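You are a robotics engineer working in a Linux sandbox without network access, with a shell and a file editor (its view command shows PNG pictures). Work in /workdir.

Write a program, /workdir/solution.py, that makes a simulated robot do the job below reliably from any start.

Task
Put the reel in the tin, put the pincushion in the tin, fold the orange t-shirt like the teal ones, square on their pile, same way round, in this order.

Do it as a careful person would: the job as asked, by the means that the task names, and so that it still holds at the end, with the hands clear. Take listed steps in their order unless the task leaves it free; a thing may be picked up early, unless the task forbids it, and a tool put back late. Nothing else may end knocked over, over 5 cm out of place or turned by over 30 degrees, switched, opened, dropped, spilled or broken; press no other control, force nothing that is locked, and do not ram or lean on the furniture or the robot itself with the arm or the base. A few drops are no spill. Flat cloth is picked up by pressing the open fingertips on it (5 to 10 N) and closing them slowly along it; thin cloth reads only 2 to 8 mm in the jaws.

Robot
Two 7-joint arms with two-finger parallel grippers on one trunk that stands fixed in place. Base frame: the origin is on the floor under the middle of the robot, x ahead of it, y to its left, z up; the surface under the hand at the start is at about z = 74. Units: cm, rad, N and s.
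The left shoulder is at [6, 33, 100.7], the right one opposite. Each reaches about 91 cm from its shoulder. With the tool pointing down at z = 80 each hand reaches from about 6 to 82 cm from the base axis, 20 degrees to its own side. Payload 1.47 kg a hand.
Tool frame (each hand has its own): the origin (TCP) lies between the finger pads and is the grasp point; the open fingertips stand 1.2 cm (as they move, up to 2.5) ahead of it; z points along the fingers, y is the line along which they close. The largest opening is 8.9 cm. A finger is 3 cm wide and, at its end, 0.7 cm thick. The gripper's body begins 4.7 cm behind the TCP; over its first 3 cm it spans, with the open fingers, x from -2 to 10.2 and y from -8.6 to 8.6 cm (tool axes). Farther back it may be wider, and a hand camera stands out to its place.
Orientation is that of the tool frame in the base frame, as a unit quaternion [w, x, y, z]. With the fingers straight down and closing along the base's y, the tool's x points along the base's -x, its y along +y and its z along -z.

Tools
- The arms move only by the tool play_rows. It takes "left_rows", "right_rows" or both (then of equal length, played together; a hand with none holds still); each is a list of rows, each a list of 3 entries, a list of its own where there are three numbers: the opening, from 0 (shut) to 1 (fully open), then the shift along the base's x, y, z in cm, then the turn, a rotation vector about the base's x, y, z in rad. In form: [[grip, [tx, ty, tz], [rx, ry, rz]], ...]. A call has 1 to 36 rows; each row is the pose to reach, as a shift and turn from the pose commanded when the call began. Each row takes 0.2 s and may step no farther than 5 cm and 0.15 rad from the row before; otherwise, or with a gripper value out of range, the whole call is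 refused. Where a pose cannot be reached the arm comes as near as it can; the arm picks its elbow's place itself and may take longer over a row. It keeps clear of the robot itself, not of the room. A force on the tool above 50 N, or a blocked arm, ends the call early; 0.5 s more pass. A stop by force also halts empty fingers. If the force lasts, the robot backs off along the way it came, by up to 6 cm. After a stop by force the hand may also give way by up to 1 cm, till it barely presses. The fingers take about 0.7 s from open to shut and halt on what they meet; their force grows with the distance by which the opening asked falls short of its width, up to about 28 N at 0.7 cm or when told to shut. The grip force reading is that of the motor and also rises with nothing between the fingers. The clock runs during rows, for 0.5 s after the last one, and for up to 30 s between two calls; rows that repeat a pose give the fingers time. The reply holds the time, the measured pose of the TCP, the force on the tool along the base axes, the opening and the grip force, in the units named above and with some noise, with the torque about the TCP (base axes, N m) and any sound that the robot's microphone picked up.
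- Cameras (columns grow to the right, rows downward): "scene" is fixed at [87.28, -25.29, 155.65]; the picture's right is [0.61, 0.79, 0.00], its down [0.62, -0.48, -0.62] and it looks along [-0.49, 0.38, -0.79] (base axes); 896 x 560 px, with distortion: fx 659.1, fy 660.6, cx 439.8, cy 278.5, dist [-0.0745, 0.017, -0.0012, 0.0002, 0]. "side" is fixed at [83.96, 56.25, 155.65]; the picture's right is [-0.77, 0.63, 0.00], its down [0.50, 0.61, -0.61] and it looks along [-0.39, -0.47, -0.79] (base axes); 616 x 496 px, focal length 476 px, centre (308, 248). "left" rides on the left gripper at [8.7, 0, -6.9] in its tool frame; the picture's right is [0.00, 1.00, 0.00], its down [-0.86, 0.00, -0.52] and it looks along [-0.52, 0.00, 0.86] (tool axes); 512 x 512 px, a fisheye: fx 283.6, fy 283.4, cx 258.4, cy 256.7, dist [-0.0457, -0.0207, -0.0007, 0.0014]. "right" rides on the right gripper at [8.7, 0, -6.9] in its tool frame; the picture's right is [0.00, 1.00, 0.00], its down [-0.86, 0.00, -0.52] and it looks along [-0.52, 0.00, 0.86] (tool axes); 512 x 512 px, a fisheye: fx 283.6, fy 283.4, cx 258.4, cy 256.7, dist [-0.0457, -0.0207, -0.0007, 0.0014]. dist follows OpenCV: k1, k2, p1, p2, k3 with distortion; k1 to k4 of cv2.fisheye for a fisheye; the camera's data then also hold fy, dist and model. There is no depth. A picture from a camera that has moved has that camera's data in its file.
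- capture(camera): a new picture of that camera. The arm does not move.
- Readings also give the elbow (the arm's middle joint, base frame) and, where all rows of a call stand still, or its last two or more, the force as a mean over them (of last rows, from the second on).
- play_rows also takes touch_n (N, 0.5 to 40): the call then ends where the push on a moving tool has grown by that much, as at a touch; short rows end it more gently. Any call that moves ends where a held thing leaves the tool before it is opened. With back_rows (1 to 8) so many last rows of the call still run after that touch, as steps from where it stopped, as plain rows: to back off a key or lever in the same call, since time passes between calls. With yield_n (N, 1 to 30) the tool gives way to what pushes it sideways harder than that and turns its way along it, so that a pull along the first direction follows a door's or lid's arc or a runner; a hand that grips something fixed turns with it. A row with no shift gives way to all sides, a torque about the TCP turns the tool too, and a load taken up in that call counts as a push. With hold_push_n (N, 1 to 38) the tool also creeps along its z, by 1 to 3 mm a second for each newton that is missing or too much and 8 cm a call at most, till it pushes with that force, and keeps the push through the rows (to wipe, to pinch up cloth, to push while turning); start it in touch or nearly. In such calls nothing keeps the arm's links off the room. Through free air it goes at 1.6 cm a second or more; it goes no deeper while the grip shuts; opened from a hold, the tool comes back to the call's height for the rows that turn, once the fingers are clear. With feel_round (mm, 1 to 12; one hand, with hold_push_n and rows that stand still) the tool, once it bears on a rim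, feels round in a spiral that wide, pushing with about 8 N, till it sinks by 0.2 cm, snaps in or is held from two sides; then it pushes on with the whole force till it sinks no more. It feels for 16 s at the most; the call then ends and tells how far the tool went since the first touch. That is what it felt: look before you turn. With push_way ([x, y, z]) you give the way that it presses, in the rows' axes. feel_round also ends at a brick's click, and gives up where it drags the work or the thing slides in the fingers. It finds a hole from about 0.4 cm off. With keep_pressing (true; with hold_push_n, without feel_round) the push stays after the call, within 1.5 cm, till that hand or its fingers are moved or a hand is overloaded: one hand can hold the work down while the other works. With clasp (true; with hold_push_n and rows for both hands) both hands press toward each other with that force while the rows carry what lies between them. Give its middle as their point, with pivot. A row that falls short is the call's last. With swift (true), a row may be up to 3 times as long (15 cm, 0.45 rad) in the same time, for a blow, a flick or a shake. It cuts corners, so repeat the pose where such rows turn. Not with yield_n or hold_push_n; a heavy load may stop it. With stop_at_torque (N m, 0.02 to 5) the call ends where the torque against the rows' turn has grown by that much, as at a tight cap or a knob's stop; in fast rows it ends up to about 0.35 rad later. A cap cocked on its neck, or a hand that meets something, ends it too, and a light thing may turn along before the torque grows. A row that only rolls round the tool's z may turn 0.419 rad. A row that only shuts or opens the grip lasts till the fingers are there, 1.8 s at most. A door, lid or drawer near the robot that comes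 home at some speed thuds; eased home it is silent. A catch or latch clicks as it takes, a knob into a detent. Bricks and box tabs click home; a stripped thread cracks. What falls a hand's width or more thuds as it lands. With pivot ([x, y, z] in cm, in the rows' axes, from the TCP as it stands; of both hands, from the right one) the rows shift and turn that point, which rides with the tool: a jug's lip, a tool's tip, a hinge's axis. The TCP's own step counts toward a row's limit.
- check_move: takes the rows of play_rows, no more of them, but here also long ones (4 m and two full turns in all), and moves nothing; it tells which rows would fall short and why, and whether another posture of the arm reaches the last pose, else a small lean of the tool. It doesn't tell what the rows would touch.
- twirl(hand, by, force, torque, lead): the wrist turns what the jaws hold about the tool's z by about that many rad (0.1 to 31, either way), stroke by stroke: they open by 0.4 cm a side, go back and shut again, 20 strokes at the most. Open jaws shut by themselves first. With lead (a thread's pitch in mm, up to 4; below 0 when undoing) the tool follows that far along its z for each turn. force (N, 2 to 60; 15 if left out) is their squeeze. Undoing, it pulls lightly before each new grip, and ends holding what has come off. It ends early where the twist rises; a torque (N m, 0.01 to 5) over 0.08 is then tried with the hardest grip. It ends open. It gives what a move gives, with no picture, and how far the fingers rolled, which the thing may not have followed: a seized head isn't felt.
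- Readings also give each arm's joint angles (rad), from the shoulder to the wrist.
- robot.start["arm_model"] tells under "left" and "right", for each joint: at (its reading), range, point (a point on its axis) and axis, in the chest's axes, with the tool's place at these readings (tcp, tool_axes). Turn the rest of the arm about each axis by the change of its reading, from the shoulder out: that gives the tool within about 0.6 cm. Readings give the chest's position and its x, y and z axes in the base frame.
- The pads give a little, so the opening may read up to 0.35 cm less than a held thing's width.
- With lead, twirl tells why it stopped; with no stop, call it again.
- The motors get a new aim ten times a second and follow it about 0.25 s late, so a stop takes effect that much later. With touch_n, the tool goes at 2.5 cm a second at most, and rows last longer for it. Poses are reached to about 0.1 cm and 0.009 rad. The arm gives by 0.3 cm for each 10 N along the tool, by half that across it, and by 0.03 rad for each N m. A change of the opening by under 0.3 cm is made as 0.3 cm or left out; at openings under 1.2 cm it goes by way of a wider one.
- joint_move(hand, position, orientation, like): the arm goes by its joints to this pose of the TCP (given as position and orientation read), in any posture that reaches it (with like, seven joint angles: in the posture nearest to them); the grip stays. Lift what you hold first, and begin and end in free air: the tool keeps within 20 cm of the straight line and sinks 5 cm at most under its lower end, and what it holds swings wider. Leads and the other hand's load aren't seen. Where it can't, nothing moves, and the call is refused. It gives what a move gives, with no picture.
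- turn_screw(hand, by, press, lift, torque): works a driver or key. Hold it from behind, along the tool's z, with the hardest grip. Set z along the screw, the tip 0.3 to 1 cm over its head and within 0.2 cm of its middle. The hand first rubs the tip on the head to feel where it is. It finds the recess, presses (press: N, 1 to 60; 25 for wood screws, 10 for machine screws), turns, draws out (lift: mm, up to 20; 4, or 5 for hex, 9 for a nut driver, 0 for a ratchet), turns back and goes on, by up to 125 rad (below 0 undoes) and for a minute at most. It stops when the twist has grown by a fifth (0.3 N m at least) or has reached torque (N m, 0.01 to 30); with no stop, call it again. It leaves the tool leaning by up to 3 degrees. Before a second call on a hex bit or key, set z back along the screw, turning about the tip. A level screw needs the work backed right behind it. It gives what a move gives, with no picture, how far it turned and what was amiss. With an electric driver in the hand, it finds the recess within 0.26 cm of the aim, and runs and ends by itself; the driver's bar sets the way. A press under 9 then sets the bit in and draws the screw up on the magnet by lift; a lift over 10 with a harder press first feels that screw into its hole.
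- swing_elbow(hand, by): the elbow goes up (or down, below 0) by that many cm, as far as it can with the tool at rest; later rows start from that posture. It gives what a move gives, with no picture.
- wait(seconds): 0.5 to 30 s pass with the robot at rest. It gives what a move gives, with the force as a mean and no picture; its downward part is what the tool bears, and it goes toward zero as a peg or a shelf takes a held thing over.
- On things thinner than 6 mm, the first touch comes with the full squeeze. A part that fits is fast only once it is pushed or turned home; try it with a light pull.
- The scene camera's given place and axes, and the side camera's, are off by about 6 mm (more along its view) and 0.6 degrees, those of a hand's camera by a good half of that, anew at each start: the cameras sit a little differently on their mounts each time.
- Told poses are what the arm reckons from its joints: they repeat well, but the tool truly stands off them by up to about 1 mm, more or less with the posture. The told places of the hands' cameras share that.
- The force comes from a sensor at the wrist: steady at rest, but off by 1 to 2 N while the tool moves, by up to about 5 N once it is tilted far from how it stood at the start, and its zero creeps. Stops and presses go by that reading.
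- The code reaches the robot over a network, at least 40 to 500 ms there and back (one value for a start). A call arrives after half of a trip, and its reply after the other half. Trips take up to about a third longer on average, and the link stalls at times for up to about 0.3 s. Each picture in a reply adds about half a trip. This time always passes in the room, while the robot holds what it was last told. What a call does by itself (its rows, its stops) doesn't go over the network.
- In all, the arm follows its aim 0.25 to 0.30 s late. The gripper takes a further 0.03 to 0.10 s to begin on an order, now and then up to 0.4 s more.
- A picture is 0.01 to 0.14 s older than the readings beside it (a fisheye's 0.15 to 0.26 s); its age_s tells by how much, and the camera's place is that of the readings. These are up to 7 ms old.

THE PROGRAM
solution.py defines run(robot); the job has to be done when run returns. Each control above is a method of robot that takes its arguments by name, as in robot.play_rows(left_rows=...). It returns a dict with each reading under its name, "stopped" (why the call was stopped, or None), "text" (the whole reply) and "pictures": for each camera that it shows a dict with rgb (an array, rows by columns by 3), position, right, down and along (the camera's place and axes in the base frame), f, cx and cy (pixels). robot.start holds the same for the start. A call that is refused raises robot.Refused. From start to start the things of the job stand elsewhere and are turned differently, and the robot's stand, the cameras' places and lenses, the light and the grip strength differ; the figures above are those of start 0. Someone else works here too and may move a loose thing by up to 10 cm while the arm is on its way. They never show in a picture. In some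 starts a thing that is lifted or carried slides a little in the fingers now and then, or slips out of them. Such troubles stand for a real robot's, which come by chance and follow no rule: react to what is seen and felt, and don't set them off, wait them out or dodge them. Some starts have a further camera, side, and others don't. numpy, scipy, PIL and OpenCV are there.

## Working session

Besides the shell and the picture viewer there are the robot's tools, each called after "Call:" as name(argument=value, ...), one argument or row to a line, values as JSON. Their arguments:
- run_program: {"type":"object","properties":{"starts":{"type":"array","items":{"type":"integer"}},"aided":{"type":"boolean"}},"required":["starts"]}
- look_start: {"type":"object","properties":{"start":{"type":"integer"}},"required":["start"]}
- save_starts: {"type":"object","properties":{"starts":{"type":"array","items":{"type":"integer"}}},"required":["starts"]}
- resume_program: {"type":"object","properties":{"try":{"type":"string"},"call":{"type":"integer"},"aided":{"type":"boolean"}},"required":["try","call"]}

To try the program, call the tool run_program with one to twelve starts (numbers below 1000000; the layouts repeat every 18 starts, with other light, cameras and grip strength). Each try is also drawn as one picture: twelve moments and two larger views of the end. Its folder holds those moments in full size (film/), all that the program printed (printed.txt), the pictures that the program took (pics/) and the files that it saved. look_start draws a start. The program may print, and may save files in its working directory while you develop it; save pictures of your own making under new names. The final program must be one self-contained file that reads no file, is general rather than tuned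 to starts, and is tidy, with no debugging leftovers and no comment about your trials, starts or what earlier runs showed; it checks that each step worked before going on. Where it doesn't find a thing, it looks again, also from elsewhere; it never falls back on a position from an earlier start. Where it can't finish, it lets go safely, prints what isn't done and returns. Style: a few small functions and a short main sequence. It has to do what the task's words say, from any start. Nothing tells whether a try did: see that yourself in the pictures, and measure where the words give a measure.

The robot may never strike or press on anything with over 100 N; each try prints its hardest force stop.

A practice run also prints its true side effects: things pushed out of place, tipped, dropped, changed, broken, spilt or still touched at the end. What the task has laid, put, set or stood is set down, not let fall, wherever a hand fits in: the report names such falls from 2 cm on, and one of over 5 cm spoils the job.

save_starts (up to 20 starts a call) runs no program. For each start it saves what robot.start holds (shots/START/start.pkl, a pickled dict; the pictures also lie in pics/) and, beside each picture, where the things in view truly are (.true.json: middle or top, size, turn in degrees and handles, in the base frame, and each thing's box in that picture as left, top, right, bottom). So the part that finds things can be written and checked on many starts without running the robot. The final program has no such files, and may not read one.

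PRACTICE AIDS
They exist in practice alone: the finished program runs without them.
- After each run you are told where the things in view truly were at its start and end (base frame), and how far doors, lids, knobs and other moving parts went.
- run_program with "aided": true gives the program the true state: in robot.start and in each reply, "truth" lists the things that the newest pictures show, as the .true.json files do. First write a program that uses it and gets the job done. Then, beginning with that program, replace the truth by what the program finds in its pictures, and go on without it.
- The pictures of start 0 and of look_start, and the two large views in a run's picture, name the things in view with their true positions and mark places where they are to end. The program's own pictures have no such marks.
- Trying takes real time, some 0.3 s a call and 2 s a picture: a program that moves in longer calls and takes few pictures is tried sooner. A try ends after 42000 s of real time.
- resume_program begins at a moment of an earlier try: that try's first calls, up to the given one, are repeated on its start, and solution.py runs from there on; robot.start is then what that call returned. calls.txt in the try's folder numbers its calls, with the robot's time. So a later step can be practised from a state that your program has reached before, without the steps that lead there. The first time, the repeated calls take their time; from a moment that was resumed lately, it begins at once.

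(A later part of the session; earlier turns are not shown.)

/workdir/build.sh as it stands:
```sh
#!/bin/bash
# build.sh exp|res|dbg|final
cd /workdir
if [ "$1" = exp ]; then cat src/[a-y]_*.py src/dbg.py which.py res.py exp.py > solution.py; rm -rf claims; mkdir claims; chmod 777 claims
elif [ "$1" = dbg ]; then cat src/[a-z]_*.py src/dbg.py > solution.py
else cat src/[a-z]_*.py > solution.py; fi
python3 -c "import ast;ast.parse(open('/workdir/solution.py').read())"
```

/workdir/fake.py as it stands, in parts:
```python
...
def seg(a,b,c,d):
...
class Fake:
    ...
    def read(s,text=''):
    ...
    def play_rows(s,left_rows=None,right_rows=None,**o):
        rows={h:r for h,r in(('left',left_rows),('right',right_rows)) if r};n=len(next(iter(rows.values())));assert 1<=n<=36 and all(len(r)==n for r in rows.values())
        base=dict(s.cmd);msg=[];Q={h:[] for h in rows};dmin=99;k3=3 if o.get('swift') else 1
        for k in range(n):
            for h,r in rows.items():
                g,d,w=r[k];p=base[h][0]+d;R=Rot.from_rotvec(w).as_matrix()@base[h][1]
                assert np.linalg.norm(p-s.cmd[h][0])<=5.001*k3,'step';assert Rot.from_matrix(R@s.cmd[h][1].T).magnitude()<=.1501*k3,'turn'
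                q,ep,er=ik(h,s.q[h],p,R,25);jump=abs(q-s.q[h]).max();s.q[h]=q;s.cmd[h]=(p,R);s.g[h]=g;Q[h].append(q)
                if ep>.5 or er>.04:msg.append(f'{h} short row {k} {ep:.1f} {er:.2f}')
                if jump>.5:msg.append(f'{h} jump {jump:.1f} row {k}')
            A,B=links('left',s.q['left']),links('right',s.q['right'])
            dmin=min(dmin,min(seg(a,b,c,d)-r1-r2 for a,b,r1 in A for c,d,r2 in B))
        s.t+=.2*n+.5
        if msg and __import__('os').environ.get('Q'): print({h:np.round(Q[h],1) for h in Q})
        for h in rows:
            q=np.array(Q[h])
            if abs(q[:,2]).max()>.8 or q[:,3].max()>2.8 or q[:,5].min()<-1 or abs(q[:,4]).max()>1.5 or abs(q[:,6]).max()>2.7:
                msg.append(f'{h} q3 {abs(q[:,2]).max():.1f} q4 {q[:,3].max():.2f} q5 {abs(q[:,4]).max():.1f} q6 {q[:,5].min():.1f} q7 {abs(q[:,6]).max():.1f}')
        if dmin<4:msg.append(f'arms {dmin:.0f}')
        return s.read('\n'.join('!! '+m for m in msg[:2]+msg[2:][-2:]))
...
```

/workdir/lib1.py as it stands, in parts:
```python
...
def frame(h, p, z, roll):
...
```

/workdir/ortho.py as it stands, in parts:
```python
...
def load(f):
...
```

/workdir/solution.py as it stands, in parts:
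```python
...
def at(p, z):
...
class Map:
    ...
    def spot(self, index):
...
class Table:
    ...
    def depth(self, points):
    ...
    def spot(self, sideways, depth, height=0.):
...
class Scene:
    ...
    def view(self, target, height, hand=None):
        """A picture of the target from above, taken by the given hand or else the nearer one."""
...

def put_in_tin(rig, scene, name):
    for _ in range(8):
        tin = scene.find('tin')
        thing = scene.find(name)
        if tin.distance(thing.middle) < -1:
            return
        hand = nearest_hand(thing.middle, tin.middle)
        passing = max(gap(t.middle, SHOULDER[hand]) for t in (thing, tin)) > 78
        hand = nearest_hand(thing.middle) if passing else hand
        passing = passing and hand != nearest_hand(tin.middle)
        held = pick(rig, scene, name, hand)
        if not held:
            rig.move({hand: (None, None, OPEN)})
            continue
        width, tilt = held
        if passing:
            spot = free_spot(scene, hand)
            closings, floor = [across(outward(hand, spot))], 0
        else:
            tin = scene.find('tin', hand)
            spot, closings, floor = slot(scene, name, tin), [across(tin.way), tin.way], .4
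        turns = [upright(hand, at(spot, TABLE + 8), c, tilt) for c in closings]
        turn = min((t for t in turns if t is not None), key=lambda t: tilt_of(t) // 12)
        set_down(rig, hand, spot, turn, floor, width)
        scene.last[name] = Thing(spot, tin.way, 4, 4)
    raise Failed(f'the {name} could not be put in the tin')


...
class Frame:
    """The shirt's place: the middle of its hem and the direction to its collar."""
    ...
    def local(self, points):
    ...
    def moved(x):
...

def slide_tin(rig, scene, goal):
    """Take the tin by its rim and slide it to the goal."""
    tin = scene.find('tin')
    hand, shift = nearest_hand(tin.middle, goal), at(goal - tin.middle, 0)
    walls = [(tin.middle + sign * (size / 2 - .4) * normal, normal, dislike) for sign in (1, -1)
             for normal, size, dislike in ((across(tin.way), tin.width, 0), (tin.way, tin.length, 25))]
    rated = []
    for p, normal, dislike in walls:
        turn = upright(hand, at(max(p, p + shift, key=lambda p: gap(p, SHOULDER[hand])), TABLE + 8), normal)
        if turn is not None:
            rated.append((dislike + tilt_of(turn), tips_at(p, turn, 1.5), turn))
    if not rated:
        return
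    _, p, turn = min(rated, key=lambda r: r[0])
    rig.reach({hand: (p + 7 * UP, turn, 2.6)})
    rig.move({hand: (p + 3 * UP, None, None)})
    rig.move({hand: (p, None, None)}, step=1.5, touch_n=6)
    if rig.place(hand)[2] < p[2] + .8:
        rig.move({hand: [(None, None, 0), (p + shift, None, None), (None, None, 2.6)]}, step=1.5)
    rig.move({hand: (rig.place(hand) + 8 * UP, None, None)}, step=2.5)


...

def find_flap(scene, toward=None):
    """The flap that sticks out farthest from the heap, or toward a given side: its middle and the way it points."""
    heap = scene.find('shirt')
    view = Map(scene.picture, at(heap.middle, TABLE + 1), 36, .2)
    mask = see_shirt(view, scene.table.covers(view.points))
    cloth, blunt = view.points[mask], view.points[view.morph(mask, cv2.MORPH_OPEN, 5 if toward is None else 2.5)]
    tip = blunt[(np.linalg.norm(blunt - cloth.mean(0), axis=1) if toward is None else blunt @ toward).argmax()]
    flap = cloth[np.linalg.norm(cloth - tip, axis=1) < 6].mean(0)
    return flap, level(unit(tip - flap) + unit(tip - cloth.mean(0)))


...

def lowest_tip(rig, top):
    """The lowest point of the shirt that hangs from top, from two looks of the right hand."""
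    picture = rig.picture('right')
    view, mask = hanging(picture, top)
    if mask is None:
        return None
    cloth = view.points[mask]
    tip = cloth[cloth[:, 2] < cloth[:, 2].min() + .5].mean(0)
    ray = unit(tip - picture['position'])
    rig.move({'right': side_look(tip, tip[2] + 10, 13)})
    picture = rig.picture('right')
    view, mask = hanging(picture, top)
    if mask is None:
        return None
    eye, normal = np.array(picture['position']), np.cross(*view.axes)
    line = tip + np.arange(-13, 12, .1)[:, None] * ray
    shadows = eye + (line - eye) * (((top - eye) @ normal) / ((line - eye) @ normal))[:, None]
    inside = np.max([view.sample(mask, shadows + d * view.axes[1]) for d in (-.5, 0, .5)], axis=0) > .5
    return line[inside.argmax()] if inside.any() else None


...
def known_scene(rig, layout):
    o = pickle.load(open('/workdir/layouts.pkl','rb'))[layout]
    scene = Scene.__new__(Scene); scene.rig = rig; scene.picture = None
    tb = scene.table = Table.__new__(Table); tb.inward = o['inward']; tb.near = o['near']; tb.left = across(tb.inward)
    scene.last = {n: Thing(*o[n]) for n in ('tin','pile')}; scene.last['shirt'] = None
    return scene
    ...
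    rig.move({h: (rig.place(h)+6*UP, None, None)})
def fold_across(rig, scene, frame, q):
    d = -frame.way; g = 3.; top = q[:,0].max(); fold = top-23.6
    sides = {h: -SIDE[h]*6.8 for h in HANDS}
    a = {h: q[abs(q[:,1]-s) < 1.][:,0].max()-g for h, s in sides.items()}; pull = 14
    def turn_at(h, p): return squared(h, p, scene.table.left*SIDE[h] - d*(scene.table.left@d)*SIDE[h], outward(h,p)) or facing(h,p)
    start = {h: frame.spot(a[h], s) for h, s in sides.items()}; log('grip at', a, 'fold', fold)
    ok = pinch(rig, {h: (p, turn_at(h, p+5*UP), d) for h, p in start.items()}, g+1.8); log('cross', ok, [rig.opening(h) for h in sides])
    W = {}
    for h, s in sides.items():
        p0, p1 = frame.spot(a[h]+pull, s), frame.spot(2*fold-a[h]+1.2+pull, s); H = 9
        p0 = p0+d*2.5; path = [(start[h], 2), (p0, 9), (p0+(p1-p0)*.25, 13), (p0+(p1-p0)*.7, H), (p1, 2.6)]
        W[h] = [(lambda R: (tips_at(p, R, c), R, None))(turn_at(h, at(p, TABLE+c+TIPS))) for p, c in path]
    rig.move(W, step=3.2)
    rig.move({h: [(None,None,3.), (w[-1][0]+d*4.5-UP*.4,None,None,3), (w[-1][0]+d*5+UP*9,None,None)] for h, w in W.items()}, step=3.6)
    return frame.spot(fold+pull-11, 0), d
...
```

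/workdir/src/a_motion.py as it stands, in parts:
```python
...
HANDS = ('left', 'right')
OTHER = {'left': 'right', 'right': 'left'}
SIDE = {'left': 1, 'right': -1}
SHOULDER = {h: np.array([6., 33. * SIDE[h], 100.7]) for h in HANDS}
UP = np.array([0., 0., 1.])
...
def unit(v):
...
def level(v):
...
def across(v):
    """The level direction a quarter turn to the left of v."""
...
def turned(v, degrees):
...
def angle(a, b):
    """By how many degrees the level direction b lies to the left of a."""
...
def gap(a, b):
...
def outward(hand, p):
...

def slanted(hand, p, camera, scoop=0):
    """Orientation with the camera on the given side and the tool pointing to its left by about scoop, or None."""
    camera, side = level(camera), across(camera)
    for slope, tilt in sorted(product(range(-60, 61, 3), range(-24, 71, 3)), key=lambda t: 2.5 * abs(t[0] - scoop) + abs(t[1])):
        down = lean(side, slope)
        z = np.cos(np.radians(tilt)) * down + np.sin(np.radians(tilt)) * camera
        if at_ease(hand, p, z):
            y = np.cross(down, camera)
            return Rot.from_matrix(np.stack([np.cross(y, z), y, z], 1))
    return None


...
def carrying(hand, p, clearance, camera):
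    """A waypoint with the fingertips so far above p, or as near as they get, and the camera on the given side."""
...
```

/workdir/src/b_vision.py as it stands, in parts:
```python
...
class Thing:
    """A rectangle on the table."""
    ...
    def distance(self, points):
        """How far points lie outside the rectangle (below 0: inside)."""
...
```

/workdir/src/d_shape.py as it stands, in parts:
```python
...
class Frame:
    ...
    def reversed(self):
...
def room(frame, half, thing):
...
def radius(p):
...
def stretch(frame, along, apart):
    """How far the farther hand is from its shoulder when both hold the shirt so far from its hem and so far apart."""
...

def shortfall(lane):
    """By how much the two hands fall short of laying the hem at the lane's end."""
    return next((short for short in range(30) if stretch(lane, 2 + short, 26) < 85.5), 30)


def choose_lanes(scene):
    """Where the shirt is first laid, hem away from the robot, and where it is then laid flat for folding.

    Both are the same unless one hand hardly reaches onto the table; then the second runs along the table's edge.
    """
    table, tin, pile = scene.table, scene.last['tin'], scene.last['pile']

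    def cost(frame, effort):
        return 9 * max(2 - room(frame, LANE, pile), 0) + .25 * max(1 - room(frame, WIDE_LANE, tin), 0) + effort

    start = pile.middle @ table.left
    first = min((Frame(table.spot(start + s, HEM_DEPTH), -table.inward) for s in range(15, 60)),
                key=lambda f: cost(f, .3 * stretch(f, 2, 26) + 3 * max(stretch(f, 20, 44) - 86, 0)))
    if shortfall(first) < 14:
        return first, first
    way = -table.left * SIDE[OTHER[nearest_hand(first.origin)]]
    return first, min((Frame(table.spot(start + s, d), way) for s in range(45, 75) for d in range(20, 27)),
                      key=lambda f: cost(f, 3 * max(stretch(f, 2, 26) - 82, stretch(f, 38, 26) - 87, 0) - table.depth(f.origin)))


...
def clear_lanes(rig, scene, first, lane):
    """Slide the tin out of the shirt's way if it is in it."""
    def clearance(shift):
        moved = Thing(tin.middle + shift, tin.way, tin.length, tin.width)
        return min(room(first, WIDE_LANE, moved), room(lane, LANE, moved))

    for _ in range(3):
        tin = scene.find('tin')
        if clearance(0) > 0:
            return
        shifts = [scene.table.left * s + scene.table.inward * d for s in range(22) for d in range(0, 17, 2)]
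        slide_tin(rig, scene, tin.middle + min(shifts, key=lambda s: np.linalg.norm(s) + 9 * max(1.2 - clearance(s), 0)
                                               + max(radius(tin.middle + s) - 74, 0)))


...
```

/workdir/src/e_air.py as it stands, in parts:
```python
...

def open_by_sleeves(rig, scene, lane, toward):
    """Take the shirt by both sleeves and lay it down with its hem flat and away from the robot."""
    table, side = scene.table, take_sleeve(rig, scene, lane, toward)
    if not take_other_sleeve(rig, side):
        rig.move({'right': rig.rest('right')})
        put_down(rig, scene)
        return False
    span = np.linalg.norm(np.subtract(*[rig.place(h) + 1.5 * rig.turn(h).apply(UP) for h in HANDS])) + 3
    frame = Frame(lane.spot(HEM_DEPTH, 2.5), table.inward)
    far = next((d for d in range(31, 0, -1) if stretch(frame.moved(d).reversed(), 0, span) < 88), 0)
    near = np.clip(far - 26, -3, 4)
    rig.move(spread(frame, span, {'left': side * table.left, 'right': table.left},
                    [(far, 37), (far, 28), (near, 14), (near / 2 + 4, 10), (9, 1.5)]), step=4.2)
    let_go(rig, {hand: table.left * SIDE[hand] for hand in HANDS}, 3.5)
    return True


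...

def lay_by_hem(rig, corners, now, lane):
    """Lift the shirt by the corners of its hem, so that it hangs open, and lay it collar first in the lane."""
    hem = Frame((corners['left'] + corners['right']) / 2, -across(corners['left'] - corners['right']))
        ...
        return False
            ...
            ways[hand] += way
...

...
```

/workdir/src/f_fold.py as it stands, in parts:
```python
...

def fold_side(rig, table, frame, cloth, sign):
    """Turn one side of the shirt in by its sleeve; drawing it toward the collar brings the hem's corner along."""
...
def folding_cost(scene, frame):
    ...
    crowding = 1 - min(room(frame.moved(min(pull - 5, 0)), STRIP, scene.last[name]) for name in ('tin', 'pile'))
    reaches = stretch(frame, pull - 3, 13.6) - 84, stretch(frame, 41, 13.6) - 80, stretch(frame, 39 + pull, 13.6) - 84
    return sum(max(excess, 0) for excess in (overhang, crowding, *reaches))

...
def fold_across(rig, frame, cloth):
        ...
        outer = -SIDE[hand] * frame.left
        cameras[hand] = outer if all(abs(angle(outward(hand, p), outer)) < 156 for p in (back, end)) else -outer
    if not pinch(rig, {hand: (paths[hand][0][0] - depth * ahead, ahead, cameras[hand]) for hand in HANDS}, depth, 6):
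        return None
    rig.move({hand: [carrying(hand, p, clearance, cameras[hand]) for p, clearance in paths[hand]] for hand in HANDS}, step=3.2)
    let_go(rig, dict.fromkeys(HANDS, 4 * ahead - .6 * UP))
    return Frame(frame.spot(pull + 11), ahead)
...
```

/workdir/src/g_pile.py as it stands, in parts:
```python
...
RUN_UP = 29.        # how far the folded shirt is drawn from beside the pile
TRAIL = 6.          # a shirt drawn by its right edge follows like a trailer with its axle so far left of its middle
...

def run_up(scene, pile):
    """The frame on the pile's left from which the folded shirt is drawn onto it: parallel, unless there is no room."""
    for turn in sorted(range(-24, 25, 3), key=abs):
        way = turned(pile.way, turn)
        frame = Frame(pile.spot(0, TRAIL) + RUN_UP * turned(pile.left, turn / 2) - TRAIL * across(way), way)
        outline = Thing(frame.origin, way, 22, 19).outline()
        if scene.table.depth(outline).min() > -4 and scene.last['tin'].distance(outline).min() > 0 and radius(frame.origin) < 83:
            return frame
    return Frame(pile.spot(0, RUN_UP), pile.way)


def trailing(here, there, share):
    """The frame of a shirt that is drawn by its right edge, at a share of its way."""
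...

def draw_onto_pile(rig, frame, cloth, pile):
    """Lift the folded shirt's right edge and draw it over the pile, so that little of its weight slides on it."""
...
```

```bash
cd /workdir && cat seq.py stage.py ortho.py lay.py cam.py; python3 -c "
import pickle
L=pickle.load(open('layouts.pkl','rb'))
print(type(L))
for k in (L if isinstance(L,dict) else range(len(L))): print(k,L[k])
" | cut -c1-260
```

```text
"""seq.py out run cols width [x0 y0 x1 y1]: all pictures of a run in order"""
import sys,glob,cv2
from mont import mont
out,run,cols,w=sys.argv[1:5];box=list(map(int,sys.argv[5:9]))
fs=sorted(glob.glob(f'/workdir/runs/{run}/c*.png'));ims=[];labs=[];w=int(w)
for f in fs:
    im=cv2.imread(f)
    if 'scene' in f:
        if box: im=im[box[1]:box[3],box[0]:box[2]]
    else:
        im=im[40:360,56:456]
    ims.append(im);labs.append(f.split('/')[-1][:6])
cv2.imwrite(out,mont(ims,int(cols),w,labs))
"""stage.py out run cols half cell starts... : hand pictures after the first lay, one row per start"""
import sys,glob,json,cv2
from ortho import *
out,run,cols,half,cell=sys.argv[1:6]
ims=[];labs=[]
for s in sys.argv[6:]:
    fs=[f for f in sorted(glob.glob(f'runs/{run}_start{s}/c*_*t.png'))]
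    k=[i for i,f in enumerate(fs) if any('look_at_shirt' in w for w in json.load(open(f[:-4]+'.json'))['who'])]
    fs=fs[k[0]:] if k else []
    fs=[f for f in fs if not any('find' in w for w in json.load(open(f[:-4]+'.json'))['who'])][:int(cols)]
    row=[ortho(f,float(half),float(cell)) for f in fs]
    labs+=[s+' '+f.split('/')[-1][:4] for f in fs]+['']*(int(cols)-len(fs))
    ims+=row+[np.zeros((10,10,3),np.uint8)]*(int(cols)-len(fs))
cv2.imwrite(out,mont(ims,int(cols),None,labs))
"""ortho.py out cols half cell file... : top-down redraw of hand pictures with truth marks"""
import sys,cv2,json,numpy as np
from mont import mont
G={};exec(open('/workdir/src/a_motion.py').read()+open('/workdir/src/b_vision.py').read(),G)
def load(f):
    m=json.load(open(f[:-4]+'.json'));m['rgb']=cv2.imread(f);return m
def ortho(f,half=32,cell=.15,z=74.6,c=None):
    m=load(f);T=m.get('truth')
    if c is None:
        c=np.array(m['position'])+np.array(m['along'])*(m['position'][2]-74)/max(-m['along'][2],.3)
        if T and T['neck'][2]>70:c=np.mean(T['own_corners']+[T['neck']],0)
    v=G['Map'](m,G['at'](c,z),half,cell,rows=(-1,0,0),columns=(0,-1,0));im=v.rgb.copy()
    if T:
        for k,p in enumerate(T['own_corners']+[T['neck']]):
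            i=((np.array(p)-v.origin)@v.axes.T/v.cell).astype(int);cv2.putText(im,'0123N'[k],(int(i[1])-4,int(i[0])+4),0,.45,(255,255,255),1)
    return im
if __name__=='__main__':
    fs=sys.argv[5:]
    cv2.imwrite(sys.argv[1],mont([ortho(f,float(sys.argv[3]),float(sys.argv[4])) for f in fs],int(sys.argv[2]),None,[f.split('/')[-2][9:]+' '+f.split('/')[-1][:4] for f in fs]))
from tv import *
from mont import mont
L=pickle.load(open('layouts.pkl','rb'))
S=2.6
def px(p): return (int((75-p[1])*S),int((115-p[0])*S))
def poly(im,P,c,t=1): cv2.polylines(im,[np.array([px(p) for p in P])],True,c,t,cv2.LINE_AA)
def rect(m,w,a,b): return [m+w*a/2*i+across(w)*b/2*j for i,j in((1,1),(1,-1),(-1,-1),(-1,1))]
def draw(i):
    o=L[i];im=np.full((int(115*S),int(170*S),3),255,'u1')
    inw=o['inward'];l=across(inw)
    poly(im,[inw*o['near']+l*200,inw*o['near']-l*200],(0,0,0))
    for h,c in(('left',(0,0,255)),('right',(255,0,0))):
        for r in(72,82): cv2.circle(im,px(SHOULDER[h]),int(r*S),c,1,cv2.LINE_AA)
        cv2.circle(im,px(SHOULDER[h]),3,c,-1)
    poly(im,rect(*o['tin']),(160,60,0),2);poly(im,rect(*o['pile']),(120,160,0),2)
    cv2.line(im,px(o['pile'][0]),px(o['pile'][0]+o['pile'][1]*11),(120,160,0),2)
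    T=truth(i)
    if 'shirt' in T:
        poly(im,T['shirt']['corners'],(0,120,255),1);cv2.circle(im,px(T['shirt']['own_corners'][3]),3,(0,120,255),-1)
    return im
if __name__=='__main__':
    cv2.imwrite('view/m.png',mont([draw(i) for i in range(18)],4,None,list(range(18))))
import numpy as np, cv2, json
def project(c,P):
    P=np.asarray(P,float)-np.asarray(c['position'])
    x,y,z=P@np.asarray(c['right']),P@np.asarray(c['down']),P@np.asarray(c['along'])
    f=c['f'];fy=c.get('fy',f);d=c.get('dist');m=c.get('model')
    if m=='fisheye':
        r=np.hypot(x,y)+1e-9;t=np.arctan2(r,z);t2=t*t
        td=t*(1+t2*(d[0]+t2*(d[1]+t2*(d[2]+t2*d[3]))))
        u,v=x/r*td,y/r*td;ok=t<1.25
    else:
        ok=z>1;z=np.maximum(z,1e-3);u,v=x/z,y/z
        if d is not None:
            r2=u*u+v*v;k=1+r2*(d[0]+r2*(d[1]+r2*d[4]));ok&=r2<1.5
            u,v=u*k+2*d[2]*u*v+d[3]*(r2+2*u*u),v*k+d[2]*(r2+2*v*v)+2*d[3]*u*v
    return np.where(ok,u*f+c['cx'],-1e3),np.where(ok,v*fy+c['cy'],-1e3)
def load(path):
    c=json.load(open(path[:-4]+'.json'));c['rgb']=cv2.imread(path)[...,::-1].copy();return c
def ortho(c,z=74,x0=10,x1=125,y0=-100,y1=90,res=0.4,img=None):
    X,Y=np.meshgrid(np.arange(x1,x0,-res),np.arange(y1,y0,-res),indexing='ij')
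    u,v=project(c,np.stack([X,Y,np.full_like(X,z)],-1))
    return cv2.remap(c['rgb'] if img is None else img,u.astype('f4'),v.astype('f4'),cv2.INTER_LINEAR)
<class 'dict'>
0 {'inward': array([0.99996192, 0.00872654, 0.        ]), 'near': np.float64(41.75), 'tin': (array([57.6, 35.3, 75.7]), array([0.83867057, 0.54463904, 0.        ]), 14, 11), 'pile': (array([ 77.81682983, -36.7631189 ,  78.        ]), array([0.82404193, 0.56652
1 {'inward': array([0.99996192, 0.00872654, 0.        ]), 'near': np.float64(41.75), 'tin': (array([59.5, 43.6, 75.7]), array([0.74314483, 0.66913061, 0.        ]), 14, 11), 'pile': (array([ 76.52000763, -34.03499237,  78.        ]), array([0.8944272 , 0.44721
2 {'inward': array([ 0.74314483, -0.66913061,  0.        ]), 'near': np.float64(47.25), 'tin': (array([ 76.4, -19. ,  75.7]), array([-0.89100652,  0.4539905 ,  0.        ]), 14, 11), 'pile': (array([ 43.4, -75.6,  77.1]), array([ 0.25881905, -0.96592583,  0.  
3 {'inward': array([0.9998477 , 0.01745241, 0.        ]), 'near': np.float64(41.75), 'tin': (array([64. , 59.9, 75.7]), array([-0.88294759,  0.46947156,  0.        ]), 14, 11), 'pile': (array([73.3, -0.4, 77.1]), array([0.93969262, 0.34202014, 0.        ]), 22
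4 {'inward': array([ 0.72537437, -0.68835458,  0.        ]), 'near': np.float64(51.75), 'tin': (array([ 74.6, -16.7,  75.7]), array([0.99862953, 0.05233596, 0.        ]), 14, 11), 'pile': (array([ 46.5, -79.6,  77.1]), array([ 0.34202014, -0.93969262,  0.     
5 {'inward': array([1., 0., 0.]), 'near': np.float64(46.75), 'tin': (array([69.60721954, 34.0193486 , 77.2       ]), array([-0.36439932,  0.93124279,  0.        ]), 14, 11), 'pile': (array([ 80.05545471, -21.8759967 ,  78.        ]), array([0.98257024, 0.18589
6 {'inward': array([0.99996192, 0.00872654, 0.        ]), 'near': np.float64(42.25), 'tin': (array([53.6, 16.2, 75.7]), array([ 0.99939083, -0.0348995 ,  0.        ]), 14, 11), 'pile': (array([ 77.88201172, -35.58899658,  78.        ]), array([ 0.98386991, -0.
7 {'inward': array([0.99996192, 0.00872654, 0.        ]), 'near': np.float64(42.25), 'tin': (array([54.7, 47.5, 75.7]), array([0.89100652, 0.4539905 , 0.        ]), 14, 11), 'pile': (array([ 69.1, -16.2,  77.1]), array([ 0.93969262, -0.34202014,  0.        ]),
8 {'inward': array([0.9998477 , 0.01745241, 0.        ]), 'near': np.float64(46.75), 'tin': (array([60.4, 58. , 75.7]), array([-0.99756405, -0.06975647,  0.        ]), 14, 11), 'pile': (array([76.4, -2.6, 77.1]), array([0.82903757, 0.5591929 , 0.        ]), 22
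9 {'inward': array([1., 0., 0.]), 'near': np.float64(42.25), 'tin': (array([76.59539612, 24.61109955, 77.2       ]), array([0.97384121, 0.22722962, 0.        ]), 14, 11), 'pile': (array([ 64.1, -42.3,  77.1]), array([0.91354546, 0.40673664, 0.        ]), 22.9,
10 {'inward': array([1., 0., 0.]), 'near': np.float64(47.75), 'tin': (array([65.3, 52.8, 75.7]), array([0.99026807, 0.1391731 , 0.        ]), 14, 11), 'pile': (array([ 75.4, -21.1,  77.1]), array([ 0.9961947 , -0.08715574,  0.        ]), 22.9, 18.9)}
11 {'inward': array([ 0.74314483, -0.66913061,  0.        ]), 'near': np.float64(46.25), 'tin': (array([ 71.3, -22.1,  75.7]), array([-0.8660254,  0.5      ,  0.       ]), 14, 11), 'pile': (array([ 37.5, -73.2,  77.1]), array([ 0.60181502, -0.79863551,  0.    
12 {'inward': array([1., 0., 0.]), 'near': np.float64(42.25), 'tin': (array([59.9, 36. , 75.7]), array([-0.32556815, -0.94551858,  0.        ]), 14, 11), 'pile': (array([ 74.58490509, -31.08732346,  78.        ]), array([0.87789555, 0.47885217, 0.        ]), 2
13 {'inward': array([0.99996192, 0.00872654, 0.        ]), 'near': np.float64(41.75), 'tin': (array([60.5, 57.1, 75.7]), array([-0.9998477 ,  0.01745241,  0.        ]), 14, 11), 'pile': (array([ 61. , -26.1,  77.1]), array([0.98162718, 0.190809  , 0.        ])
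14 {'inward': array([1., 0., 0.]), 'near': np.float64(42.25), 'tin': (array([60.6, 50.6, 75.7]), array([-0.39073113,  0.92050485,  0.        ]), 14, 11), 'pile': (array([71. , -4.2, 77.1]), array([0.99756405, 0.06975647, 0.        ]), 22.9, 18.9)}
15 {'inward': array([1., 0., 0.]), 'near': np.float64(46.75), 'tin': (array([76.21493927, 35.69678436, 77.2       ]), array([-0.47885217,  0.87789555,  0.        ]), 14, 11), 'pile': (array([ 66.5, -26.9,  77.1]), array([0.82903757, 0.5591929 , 0.        ]), 2
16 {'inward': array([1., 0., 0.]), 'near': np.float64(42.25), 'tin': (array([65.4, 29.3, 75.7]), array([ 0.81915204, -0.57357644,  0.        ]), 14, 11), 'pile': (array([ 77.12496338, -38.40792587,  78.        ]), array([ 0.96670524, -0.25589251, -0.        ])
17 {'inward': array([0.99996192, 0.00872654, 0.        ]), 'near': np.float64(42.25), 'tin': (array([69.6, 31.7, 75.7]), array([ 0.46947156, -0.88294759,  0.        ]), 14, 11), 'pile': (array([ 65.1, -31. ,  77.1]), array([0.9998477 , 0.01745241, 0.        ])
```

```bash
cd /workdir && cat > dry.py <<'EOF'
import sys,os,pickle,numpy as np
sys.path.insert(0,'/workdir');D=f'/tmp/dry{os.getpid()%1 if not os.environ.get("D") else os.environ["D"]}';os.makedirs(D,exist_ok=True);os.chdir(D)
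from fake import Fake
import json,glob
L=pickle.load(open('/workdir/layouts.pkl','rb'))
src=open('/workdir/solution.py').read();V=os.environ.get('V')
for i in map(int,sys.argv[1:]):
    G={};exec(compile(src,'solution.py','exec'),G);o=L[i];R=Fake(i);Frame=G['Frame'];at=G['at']
    tb=G['Table'].__new__(G['Table']);tb.inward=o['inward'];tb.near=o['near'];tb.left=G['across'](tb.inward);G['Table']=lambda p:tb
    things={n:G['Thing'](*o[n]) for n in('tin','pile')};G['put_in_tin']=lambda *a:None
    if things['pile'].way@tb.inward<0: things['pile'].way=-things['pile'].way
    sh=[t for f in glob.glob(f'/workdir/shots/{i}/pics/*.true.json') for t in json.load(open(f))['things'] if t['name'].startswith('orange')][0]
    things['shirt']=G['Thing'](np.array(sh['centre']),tb.inward,20,20)
    import copy
    def find(s,n,hand=None):
        for k in things: s.last[k]=s.last.get(k) or copy.deepcopy(things[k])
        s.last[n]=copy.deepcopy(things[n]);s.view(things[n].middle,40,hand);return s.last[n]
    G['Scene'].find=find;G['see']=lambda n,*a,**k:copy.deepcopy(things.get(n))
    S={'f':None,'poly':np.array(sh['corners']),'half':None,'z':.5}
    def wrap(name,after=None,before=None):
        f=G[name]
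        def g(*a,**k):
            if before: before(*a,**k)
            r=f(*a,**k)
            if after: after(r,*a,**k)
            return r
        G[name]=g
    def paint():
        if S['f'] is None: return [(S['poly'],(200,100,40))]
        l,r=S['half'];P=np.array([S['f'].spot(a,b)+[0,0,S['z']] for a,b in np.concatenate([l,r[::-1]*(1,-1)])])
        return [(P,(200,100,40))]
    R.paint=paint
    def rel(f): return f'(s{f.origin@tb.left:.0f} d{tb.depth(f.origin):.0f} a{G["angle"](tb.inward,f.way):.0f})'
    def tin_after(r,rig,scene,goal): print('  tin',(at(goal-things['tin'].middle,0)@np.array([tb.left,tb.inward]).T).round(0));things['tin'].middle=goal.copy()
    wrap('slide_tin',tin_after)
    def lanes(r,scene): S['first'],S['lane']=r;print('  lanes',rel(r[0]),rel(r[1]),'short',G['shortfall'](r[1]),'pile',rel(Frame(things['pile'].middle,things['pile'].way)))
    wrap('choose_lanes',lanes)
    def ff(scene,toward=None):
        if toward is not None: return S['first'].spot(34,0),toward
        scene.find('shirt');s=np.array(sh['own_corners'][3]);w=G['level'](s-sh['centre']);return at(s,75)-w*.5,w
    G['find_flap']=ff
    def tip_before(rig,top): S['f']=None;S['poly']=[top,top+[-5,8,-30],top+[-1,-1,-39],top+[3,-8,-30]]
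    wrap('lowest_tip',lambda r,*a:V and print('  tip err',None if r is None else (r-S['poly'][2]).round(1)),tip_before)
    F=G['FLAT'];N=np.array([(0,9.8),(43,9.2),(41,0)]);B=np.array([(-11,9.8),(11,9.3)])
    def opened(r,rig,scene,lane,toward):
        far=max(d for d in range(1,32) if G['stretch'](Frame(lane.spot(40,2.5),tb.inward).moved(d).reversed(),0,45)<88 or d==1)
        S['f']=Frame(lane.spot(40-min(far-8,22)-0,-2),G['turned'](lane.way,5));h=np.array([(0,15.5),(14,16),(16,22),(20,20)]);S['half']=[h,h]
    wrap('open_by_sleeves',opened)
    def laid(r,rig,corners,now,lane): S['f']=Frame(lane.spot(G['shortfall'](lane)+.6,.5),G['turned'](lane.way,2));S['half']=[F,F]
    wrap('lay_by_hem',laid)
    def slid(r,rig,here,there):
        q=here.local(S['f'].origin);S['f']=Frame(there.spot(*q),G['turned'](S['f'].way,.9*G['angle'](here.way,there.way)));print('  slide',rel(here),rel(there))
    wrap('slide',slid)
    def side(r,rig,table,frame,cloth,sign): S['half'][sign<0]=N
    wrap('fold_side',side)
    def acr(r,rig,frame,cloth): print('  across',rel(frame),'pull',G['pull_in'](frame));S['f']=r;S['half']=[B,B];S['z']=1.2
    wrap('fold_across',acr)
    def drawn(r,rig,frame,cloth,pile): S['f']=Frame(pile.spot(*S.get('off',(0,0))),pile.way);S['z']=5.4
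    wrap('draw_onto_pile',drawn)
    if os.environ.get('OFF'): S['off']=eval(os.environ['OFF'])
    print('==',i)
    G['run'](R);G['LOG'].flush();print('  t',round(R.t))
    prev=''
    for l in open('log.txt'):
        if '!!' in l: print('   ',prev[:62].split('t=')[0],l.strip()[5:170])
        elif l[0]!='#' and 'TEXT' not in l and V: print('    ',l.strip())
        prev=l
EOF
sed -i 's#cat src/\[a-z\]_\*.py src/dbg.py > solution.py#cat src/[a-z]_*.py which.py src/dbg.py > solution.py#' build.sh && ./build.sh dbg && time V=1 python3 dry.py 7 2>&1 | cut -c1-200
```

```text
== 7
  lanes (s17 d40 a180) (s17 d40 a180) short 0 pile (s-17 d27 a-20)
  tin [ 5. -0.]
  tip err [-0.   0.1  0.2]
  slide (s16 d22 a-178) (s15 d30 a-180)
  across (s15 d48 a-179) pull 15
  slide (s15 d22 a1) (s10 d37 a-20)
  tin [-5.  0.]
  t 153
    #59 play_ 16 ['pinch:871', 'fold_across:1226']  ['!! arms 3']
    #60 play_ 3 ['pinch:873', 'fold_across:1226']  ['!! arms 3']
    #61 play_ 4 ['pinch:878', 'fold_across:1226']  ['!! arms 3']
    #62 play_ 20 ['fold_across:1228', 'g:24']  ['!! arms 2']
real	0m3.116s
user	0m3.126s
sys	0m0.124s
```

```bash
cd /workdir && (D=a python3 dry.py 0 1 2 3 4 5 6 8 9 > /tmp/da.txt 2>&1 & D=b python3 dry.py 10 11 12 13 14 15 16 17 > /tmp/db.txt 2>&1; wait); cat /tmp/da.txt /tmp/db.txt | grep -vE "arms [23]'\]$" | cut -c1-190
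```

```text
== 0
  lanes (s-1 d40 a180) (s-1 d40 a180) short 0 pile (s-37 d36 a34)
  slide (s-3 d22 a-178) (s-2 d30 a-180)
  across (s-2 d48 a-180) pull 7
  slide (s-2 d30 a0) (s-13 d20 a34)
  t 140
== 1
  lanes (s-1 d40 a180) (s-1 d40 a180) short 0 pile (s-35 d34 a26)
  slide (s-2 d22 a-178) (s-1 d30 a-180)
  across (s-1 d48 a-179) pull 7
  slide (s-1 d30 a1) (s-9 d22 a26)
  t 134
== 2
  lanes (s8 d40 a180) (s35 d26 a-90) short 0 pile (s-27 d36 a-33)
  tin [ 7. -0.]
  slide (s17 d27 a-88) (s15 d13 a-90)
  across (s33 d13 a-90) pull 4
  slide (s18 d13 a90) (s-3 d51 a-33)
  slide (s-3 d51 a-21) (s-3 d51 a-33)
  tin [-7.  0.]
  t 186
    #66 play_ 20 ['fold_across:1228', 'g:24']  ['!! arms -4']
    #67 play_ 7 ['let_go:891', 'fold_across:1229']  ['!! arms -4']
    #68 play_ 20 ['look_at_shirt:761', 'see_bundle:1235']  ['!! arms -0']
== 3
  lanes (s31 d40 a180) (s31 d40 a180) short 7 pile (s-2 d32 a19)
  tin [6. 0.]
  slide (s31 d29 a-178) (s31 d37 a-178)
  slide (s31 d23 a-178) (s25 d30 a-180)
  across (s25 d48 a-180) pull 22
  slide (s25 d15 a0) (s26 d22 a19)
  tin [-6. -0.]
  t 169
== 4
  lanes (s8 d40 a180) (s35 d24 a-90) short 0 pile (s-26 d37 a-26)
  tin [ 7. -0.]
  slide (s17 d25 a-88) (s16 d11 a-90)
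  across (s34 d11 a-90) pull 4
  slide (s19 d11 a90) (s0 d50 a-26)
  slide (s0 d50 a-15) (s0 d50 a-26)
  tin [-7.  0.]
  t 185
    #65 play_ 4 ['pinch:878', 'fold_across:1226']  ['!! arms 4']
    #66 play_ 20 ['fold_across:1228', 'g:24']  ['!! arms -3']
    #67 play_ 7 ['let_go:891', 'fold_across:1229']  ['!! arms -3']
    #68 play_ 21 ['look_at_shirt:761', 'see_bundle:1235']  ['!! arms 1']
== 5
  lanes (s9 d40 a180) (s9 d40 a180) short 0 pile (s-22 d33 a11)
  tin [9. 4.]
  slide (s8 d22 a-178) (s9 d30 a180)
  across (s9 d48 a-179) pull 16
  slide (s9 d21 a1) (s7 d28 a11)
  tin [-9. -4.]
  t 162
== 6
  lanes (s-4 d40 a180) (s-4 d40 a180) short 0 pile (s-36 d35 a-11)
  tin [12.  2.]
  slide (s-5 d22 a-178) (s-3 d30 a-180)
  across (s-2 d48 a-180) pull 8
  slide (s-2 d29 a0) (s-8 d41 a-11)
  tin [-12.  -2.]
  t 157
== 8
  lanes (s31 d40 a180) (s31 d40 a180) short 11 pile (s-4 d30 a33)
  tin [7. 0.]
  slide (s31 d25 a-178) (s31 d37 a-178)
  slide (s30 d23 a-178) (s23 d28 a-180)
  across (s23 d46 a-180) pull 22
  slide (s23 d13 a0) (s20 d14 a33)
  tin [-7. -0.]
  t 166
== 9
  lanes (s-7 d40 a180) (s-7 d40 a180) short 0 pile (s-42 d22 a24)
  slide (s-8 d22 a-178) (s-8 d30 a180)
  across (s-8 d48 a-180) pull 10
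  slide (s-8 d27 a0) (s-16 d10 a24)
  t 161
== 10
  lanes (s12 d40 a180) (s12 d40 a180) short 1 pile (s-21 d28 a-5)
  slide (s11 d21 a-178) (s8 d30 a180)
  across (s8 d48 a-179) pull 16
  slide (s8 d21 a1) (s8 d30 a-5)
  t 144
== 11
  lanes (s3 d40 a180) (s30 d26 a-90) short 0 pile (s-29 d31 a-11)
  tin [8. 0.]
  slide (s11 d27 a-88) (s12 d10 a-90)
  across (s30 d10 a-90) pull 4
  slide (s15 d11 a90) (s-1 d36 a-11)
  slide (s-1 d36 a-1) (s-1 d36 a-11)
  tin [-8. -0.]
  t 185
    #63 play_ 20 ['pinch:871', 'fold_across:1226']  ['!! arms 0']
    #64 play_ 3 ['pinch:873', 'fold_across:1226']  ['!! arms 1']
    #65 play_ 4 ['pinch:878', 'fold_across:1226']  ['!! arms 1']
    #66 play_ 20 ['fold_across:1228', 'g:24']  ['!! arms -4']
    #67 play_ 7 ['let_go:891', 'fold_across:1229']  ['!! arms -4']
    #68 play_ 20 ['look_at_shirt:761', 'see_bundle:1235']  ['!! arms -0']
== 12
  lanes (s3 d40 a180) (s3 d40 a180) short 0 pile (s-31 d32 a29)
  slide (s2 d22 a-178) (s3 d30 a180)
  across (s3 d47 a-180) pull 8
  slide (s3 d28 a0) (s-6 d18 a29)
  t 146
== 13
  lanes (s8 d40 a180) (s8 d40 a180) short 0 pile (s-27 d19 a10)
  slide (s7 d22 a-178) (s8 d30 a-180)
  across (s8 d48 a-179) pull 11
  slide (s8 d26 a0) (s2 d14 a10)
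  t 142
== 14
  lanes (s27 d40 a180) (s27 d40 a180) short 3 pile (s-4 d29 a4)
  tin [11.  0.]
  slide (s26 d33 a-178) (s26 d37 a-178)
  slide (s26 d23 a-178) (s21 d30 a180)
  across (s21 d48 a180) pull 18
  slide (s21 d19 a-0) (s25 d27 a4)
  tin [-11.   0.]
  t 170
== 15
  lanes (s8 d40 a180) (s8 d40 a180) short 0 pile (s-27 d20 a34)
  tin [3. 4.]
  slide (s7 d22 a-178) (s6 d30 a180)
  across (s6 d47 a-180) pull 14
  slide (s6 d23 a0) (s-3 d4 a34)
  slide (s-3 d5 a26) (s-3 d4 a34)
  tin [-3. -4.]
  t 170
== 16
  lanes (s-4 d40 a180) (s-4 d40 a180) short 0 pile (s-38 d35 a-15)
  slide (s-5 d22 a-178) (s-3 d30 a180)
  across (s-3 d48 a-179) pull 8
  slide (s-3 d29 a1) (s-10 d42 a-15)
  t 161
== 17
  lanes (s5 d40 a180) (s5 d40 a180) short 0 pile (s-32 d23 a0)
  tin [5. 6.]
  slide (s4 d22 a-178) (s3 d30 a-180)
  across (s3 d48 a-179) pull 9
  slide (s3 d28 a1) (s-3 d22 a1)
  tin [-5. -6.]
  t 160
```

```bash
cd /workdir && python3 - <<'EOF'
import re
s=open('fake.py').read()
s=s.replace("dmin=min(dmin,min(seg(a,b,c,d)-r1-r2 for a,b,r1 in A for c,d,r2 in B))","dmin=min(dmin,min((seg(a,b,c,d)-r1-r2,i,j,k) for i,(a,b,r1) in enumerate(A) for j,(c,d,r2) in enumerate(B)))").replace("dmin=99;","dmin=(99,);").replace("if dmin<4:msg.append(f'arms {dmin:.0f}')","if dmin[0]<1.5:msg.append(f'arms {dmin[0]:.0f} L{dmin[1]} R{dmin[2]} row{dmin[3]}')")
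open('fake.py','w').write(s)
EOF
python3 dry.py 2 11 | cut -c1-200; grep -A1 -E "^#6[3-8] " /tmp/dry0/log.txt | cut -c1-300
```

```text
== 2
  lanes (s8 d40 a180) (s35 d26 a-90) short 0 pile (s-27 d36 a-33)
  tin [ 7. -0.]
  slide (s17 d27 a-88) (s15 d13 a-90)
  across (s33 d13 a-90) pull 4
  slide (s18 d13 a90) (s-3 d51 a-33)
  slide (s-3 d51 a-21) (s-3 d51 a-33)
  tin [-7.  0.]
  t 186
    #66 play_ 20 ['fold_across:1228', 'g:24']  ['!! arms -4 L5 R3 row19']
    #67 play_ 7 ['let_go:891', 'fold_across:1229']  ['!! arms -4 L5 R3 row1']
    #68 play_ 20 ['look_at_shirt:761', 'see_bundle:1235']  ['!! arms -0 L5 R3 row0']
== 11
  lanes (s3 d40 a180) (s30 d26 a-90) short 0 pile (s-29 d31 a-11)
  tin [8. 0.]
  slide (s11 d27 a-88) (s12 d10 a-90)
  across (s30 d10 a-90) pull 4
  slide (s15 d11 a90) (s-1 d36 a-11)
  slide (s-1 d36 a-1) (s-1 d36 a-11)
  tin [-8. -0.]
  t 185
    #63 play_ 20 ['pinch:871', 'fold_across:1226']  ['!! arms 0 L3 R0 row19']
    #64 play_ 3 ['pinch:873', 'fold_across:1226']  ['!! arms 1 L3 R0 row0']
    #65 play_ 4 ['pinch:878', 'fold_across:1226']  ['!! arms 1 L5 R3 row2']
    #66 play_ 20 ['fold_across:1228', 'g:24']  ['!! arms -4 L5 R3 row16']
    #67 play_ 7 ['let_go:891', 'fold_across:1229']  ['!! arms -4 L5 R3 row1']
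    #68 play_ 20 ['look_at_shirt:761', 'see_bundle:1235']  ['!! arms -0 L5 R3 row0']
#63 play_ 20 ['pinch:871', 'fold_across:1226'] t=126.2 r=2 L[27.9,-42.2,81.8] F[0.0,0.0,0.0] o=4.9 e=5 q=[1.3,1.1,0.2,0.8,-0.7,0.9,0.9] R[38.8,-52.0,81.7] F[0.0,0.0,0.0] o=4.9 e=-35 q=[-0.4,-0.0,-0.2,2.6,0.2,0.6,0.0]
   TEXT ['!! arms 0 L3 R0 row19']
#64 play_ 3 ['pinch:873', 'fold_across:1226'] t=127.3 r=2 L[27.9,-42.2,76.8] F[0.0,0.0,0.0] o=4.9 e=4 q=[1.3,1.2,0.1,0.8,-0.7,0.9,0.9] R[38.8,-52.0,76.7] F[0.0,0.0,0.0] o=4.9 e=-37 q=[-0.4,0.1,-0.1,2.6,0.3,0.4,-0.1]
   TEXT ['!! arms 1 L3 R0 row0']
#65 play_ 4 ['pinch:878', 'fold_across:1226'] t=128.6 r=2 L[29.5,-40.4,76.4] F[0.0,0.0,0.0] o=0.3 e=5 q=[1.3,1.1,0.1,1.0,-0.7,0.8,1.0] R[40.5,-50.1,76.3] F[0.0,0.0,0.0] o=0.3 e=-37 q=[-0.4,0.1,-0.1,2.6,0.3,0.4,-0.0]
   TEXT ['!! arms 1 L5 R3 row2']
#66 play_ 20 ['fold_across:1228', 'g:24'] t=133.1 r=2 L[53.9,-14.8,79.0] F[0.0,0.0,0.0] o=0.3 e=15 q=[0.7,0.9,0.1,1.2,-0.1,1.0,0.1] R[64.0,-24.0,79.0] F[0.0,0.0,0.0] o=0.3 e=-31 q=[0.1,0.6,0.1,1.7,-0.1,0.8,0.9]
   TEXT ['!! arms -4 L5 R3 row16']
#67 play_ 7 ['let_go:891', 'fold_across:1229'] t=135.0 r=2 L[56.5,-11.9,87.4] F[0.0,0.0,0.0] o=3.2 e=17 q=[0.7,0.8,0.1,1.1,-0.1,1.2,0.0] R[66.6,-21.0,87.4] F[0.0,0.0,0.0] o=3.2 e=-30 q=[0.1,0.6,0.1,1.5,-0.1,1.1,1.0]
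   TEXT ['!! arms -4 L5 R3 row1']
#68 play_ 20 ['look_at_shirt:761', 'see_bundle:1235'] t=139.5 r=2 L[37.0,36.0,120.0] F[0.0,0.0,0.0] o=8.88 e=35 q=[0.2,-0.5,-0.2,1.8,-0.1,1.8,0.1] R[49.6,-27.3,104.0] F[0.0,0.0,0.0] o=3.2 e=-33 q=[0.1,-0.2,0.1,2.1,0.0,1.1,-0.0]
   TEXT ['!! arms -0 L5 R3 row0']
```

```bash
cd /workdir && python3 - <<'EOF'
import re
def sub(f,a,b,n=1):
    s=open(f).read();assert s.count(a)>=1,(f,a);open(f,'w').write(s.replace(a,b) if n==0 else s.replace(a,b,n))
A='src/a_motion.py'
sub(A,'''def slanted(hand, p, camera, scoop=0):
    """Orientation with the camera on the given side and the tool pointing to its left by about scoop, or None."""
    camera, side = level(camera), across(camera)
    for slope, tilt in sorted(product(range(-60, 61, 3), range(-24, 71, 3)), key=lambda t: 2.5 * abs(t[0] - scoop) + abs(t[1])):''',
'''def slanted(hand, p, camera, scoop=0):
    """Orientation with its x near the camera's way and the tool pointing to the left of that by about scoop, or None."""
    camera, side, wish = level(camera), across(camera), np.degrees(np.arcsin(unit(camera)[2]))
    for slope, tilt in sorted(product(range(-60, 61, 3), range(-24, 71, 3)),
                              key=lambda t: 2.5 * abs(t[0] - scoop) + abs(t[1] - wish)):''')
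F='src/f_fold.py'
sub(F,'''    reaches = stretch(frame, pull - 3, 13.6) - 84, stretch(frame, 41, 13.6) - 80, stretch(frame, 39 + pull, 13.6) - 84
    return sum(max(excess, 0) for excess in (overhang, crowding, *reaches))''',
'''    cramp = 29 - min(gap(frame.spot(38 + pull, -6.8 * SIDE[hand]), SHOULDER[OTHER[hand]]) for hand in HANDS)
    reaches = stretch(frame, pull - 3, 13.6) - 84, stretch(frame, 41, 13.6) - 80, stretch(frame, 39 + pull, 13.6) - 84
    return sum(max(excess, 0) for excess in (overhang, crowding, cramp, *reaches))''')
sub(F,'''        cameras[hand] = outer if all(abs(angle(outward(hand, p), outer)) < 156 for p in (back, end)) else -outer
''','''        cameras[hand] = outer if all(abs(angle(outward(hand, p), outer)) < 156 for p in (back, end)) else -outer
    move = carrying
    if cameras['left'] @ cameras['right'] > 0:      # one camera is between the hands, so the wrists lean apart
        move, cameras = touching, {hand: way + .27 * UP * SIDE[hand] * (way @ frame.left) for hand, way in cameras.items()}
''')
sub(F,"rig.move({hand: [carrying(hand, p, clearance, cameras[hand]) for p, clearance in paths[hand]]","rig.move({hand: [move(hand, p, clearance, cameras[hand]) for p, clearance in paths[hand]]")
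D='src/d_shape.py'
sub(D,'''                      key=lambda f: cost(f, 3 * max(stretch(f, 2, 26) - 82, stretch(f, 38, 26) - 87, 0) - table.depth(f.origin)))''',
'''                      key=lambda f: cost(f, 3 * max(stretch(f, 2, 26) - 83, stretch(f, 38, 26) - 87, 0)
                                         - table.depth(f.origin) + .6 * f.origin @ way))''')
sub(D,'''        shifts = [scene.table.left * s + scene.table.inward * d for s in range(22) for d in range(0, 17, 2)]
''','''        shifts = [scene.table.left * s + scene.table.inward * d for s in range(22) for d in range(-14, 17, 2)
                  if d >= min(0, 11 - scene.table.depth(tin.middle))]
''')
G='src/g_pile.py'
s=open(G).read()
a=s.index('def run_up');b=s.index('def trailing')
s=s[:a]+'''def run_up(scene, pile):
    """The frame on the pile's left from which the folded shirt is drawn onto it: parallel, unless there is no room."""
    def cost(frame):
        outline = Thing(frame.origin, frame.way, 22, 19).outline()
        lacks = -3 - scene.table.depth(outline).min(), -scene.last['tin'].distance(outline).min(), radius(frame.origin) - 83
        return abs(angle(pile.way, frame.way)) + 20 * sum(max(lack, 0) for lack in lacks)

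    return min((Frame(pile.spot(0, TRAIL) + RUN_UP * turned(pile.left, turn / 2) - TRAIL * turned(pile.left, turn),
                      turned(pile.way, turn)) for turn in range(-30, 31, 3)), key=cost)


'''+s[b:]
open(G,'w').write(s)
EOF
./build.sh dbg; python3 dry.py 2 4 11 15 9 5 17| cut -c1-200
```

```text
== 2
  lanes (s8 d40 a180) (s39 d26 a-90) short 0 pile (s-27 d36 a-33)
  tin [ 11. -10.]
  slide (s21 d27 a-88) (s19 d15 a-90)
  across (s37 d15 a-90) pull 4
  slide (s22 d15 a90) (s-3 d51 a-33)
  slide (s-3 d51 a-21) (s-3 d51 a-33)
  tin [-11.  10.]
  t 188
    #66 play_ 18 ['fold_across:1235', 'g:24']  ['!! arms 0 L5 R3 row17']
    #67 play_ 7 ['let_go:894', 'fold_across:1236']  ['!! arms -1 L5 R3 row6']
== 4
  lanes (s8 d40 a180) (s37 d24 a-90) short 0 pile (s-26 d37 a-26)
  tin [ 9. -2.]
  slide (s19 d25 a-88) (s19 d11 a-90)
  across (s36 d11 a-90) pull 4
  slide (s22 d11 a90) (s0 d50 a-26)
  slide (s0 d50 a-15) (s0 d50 a-26)
  tin [-9.  2.]
  t 186
    #66 play_ 19 ['fold_across:1235', 'g:24']  ['!! arms 1 L5 R3 row18']
    #67 play_ 7 ['let_go:894', 'fold_across:1236']  ['!! arms 0 L5 R3 row6']
== 11
  lanes (s3 d40 a180) (s40 d26 a-90) short 0 pile (s-29 d31 a-11)
  tin [ 17. -10.]
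  slide (s21 d27 a-88) (s20 d15 a-90)
  across (s38 d15 a-90) pull 4
  slide (s23 d15 a90) (s-1 d36 a-11)
  slide (s-1 d36 a-1) (s-1 d36 a-11)
  tin [-17.  10.]
  t 187
    #66 play_ 18 ['fold_across:1235', 'g:24']  ['!! arms 0 L5 R3 row17']
    #67 play_ 7 ['let_go:894', 'fold_across:1236']  ['!! arms -1 L5 R3 row6']
== 15
  lanes (s8 d40 a180) (s8 d40 a180) short 0 pile (s-27 d20 a34)
  tin [3. 4.]
  slide (s7 d22 a-178) (s6 d30 a180)
  across (s6 d47 a-180) pull 14
  slide (s6 d23 a0) (s-0 d7 a4)
  tin [-3. -4.]
  t 162
== 9
  lanes (s-7 d40 a180) (s-7 d40 a180) short 0 pile (s-42 d22 a24)
  slide (s-8 d22 a-178) (s-8 d30 a180)
  across (s-8 d48 a-180) pull 10
  slide (s-8 d27 a0) (s-15 d11 a18)
  t 162
== 5
  lanes (s9 d40 a180) (s9 d40 a180) short 0 pile (s-22 d33 a11)
  tin [9. 4.]
  slide (s8 d22 a-178) (s9 d30 a180)
  across (s9 d48 a-179) pull 16
  slide (s9 d21 a1) (s7 d28 a11)
  tin [-9. -4.]
  t 162
== 17
  lanes (s5 d40 a180) (s5 d40 a180) short 0 pile (s-32 d23 a0)
  tin [5. 6.]
  slide (s4 d22 a-178) (s3 d30 a-180)
  across (s3 d48 a-179) pull 9
  slide (s3 d28 a1) (s-3 d22 a1)
  tin [-5. -6.]
  t 160
```

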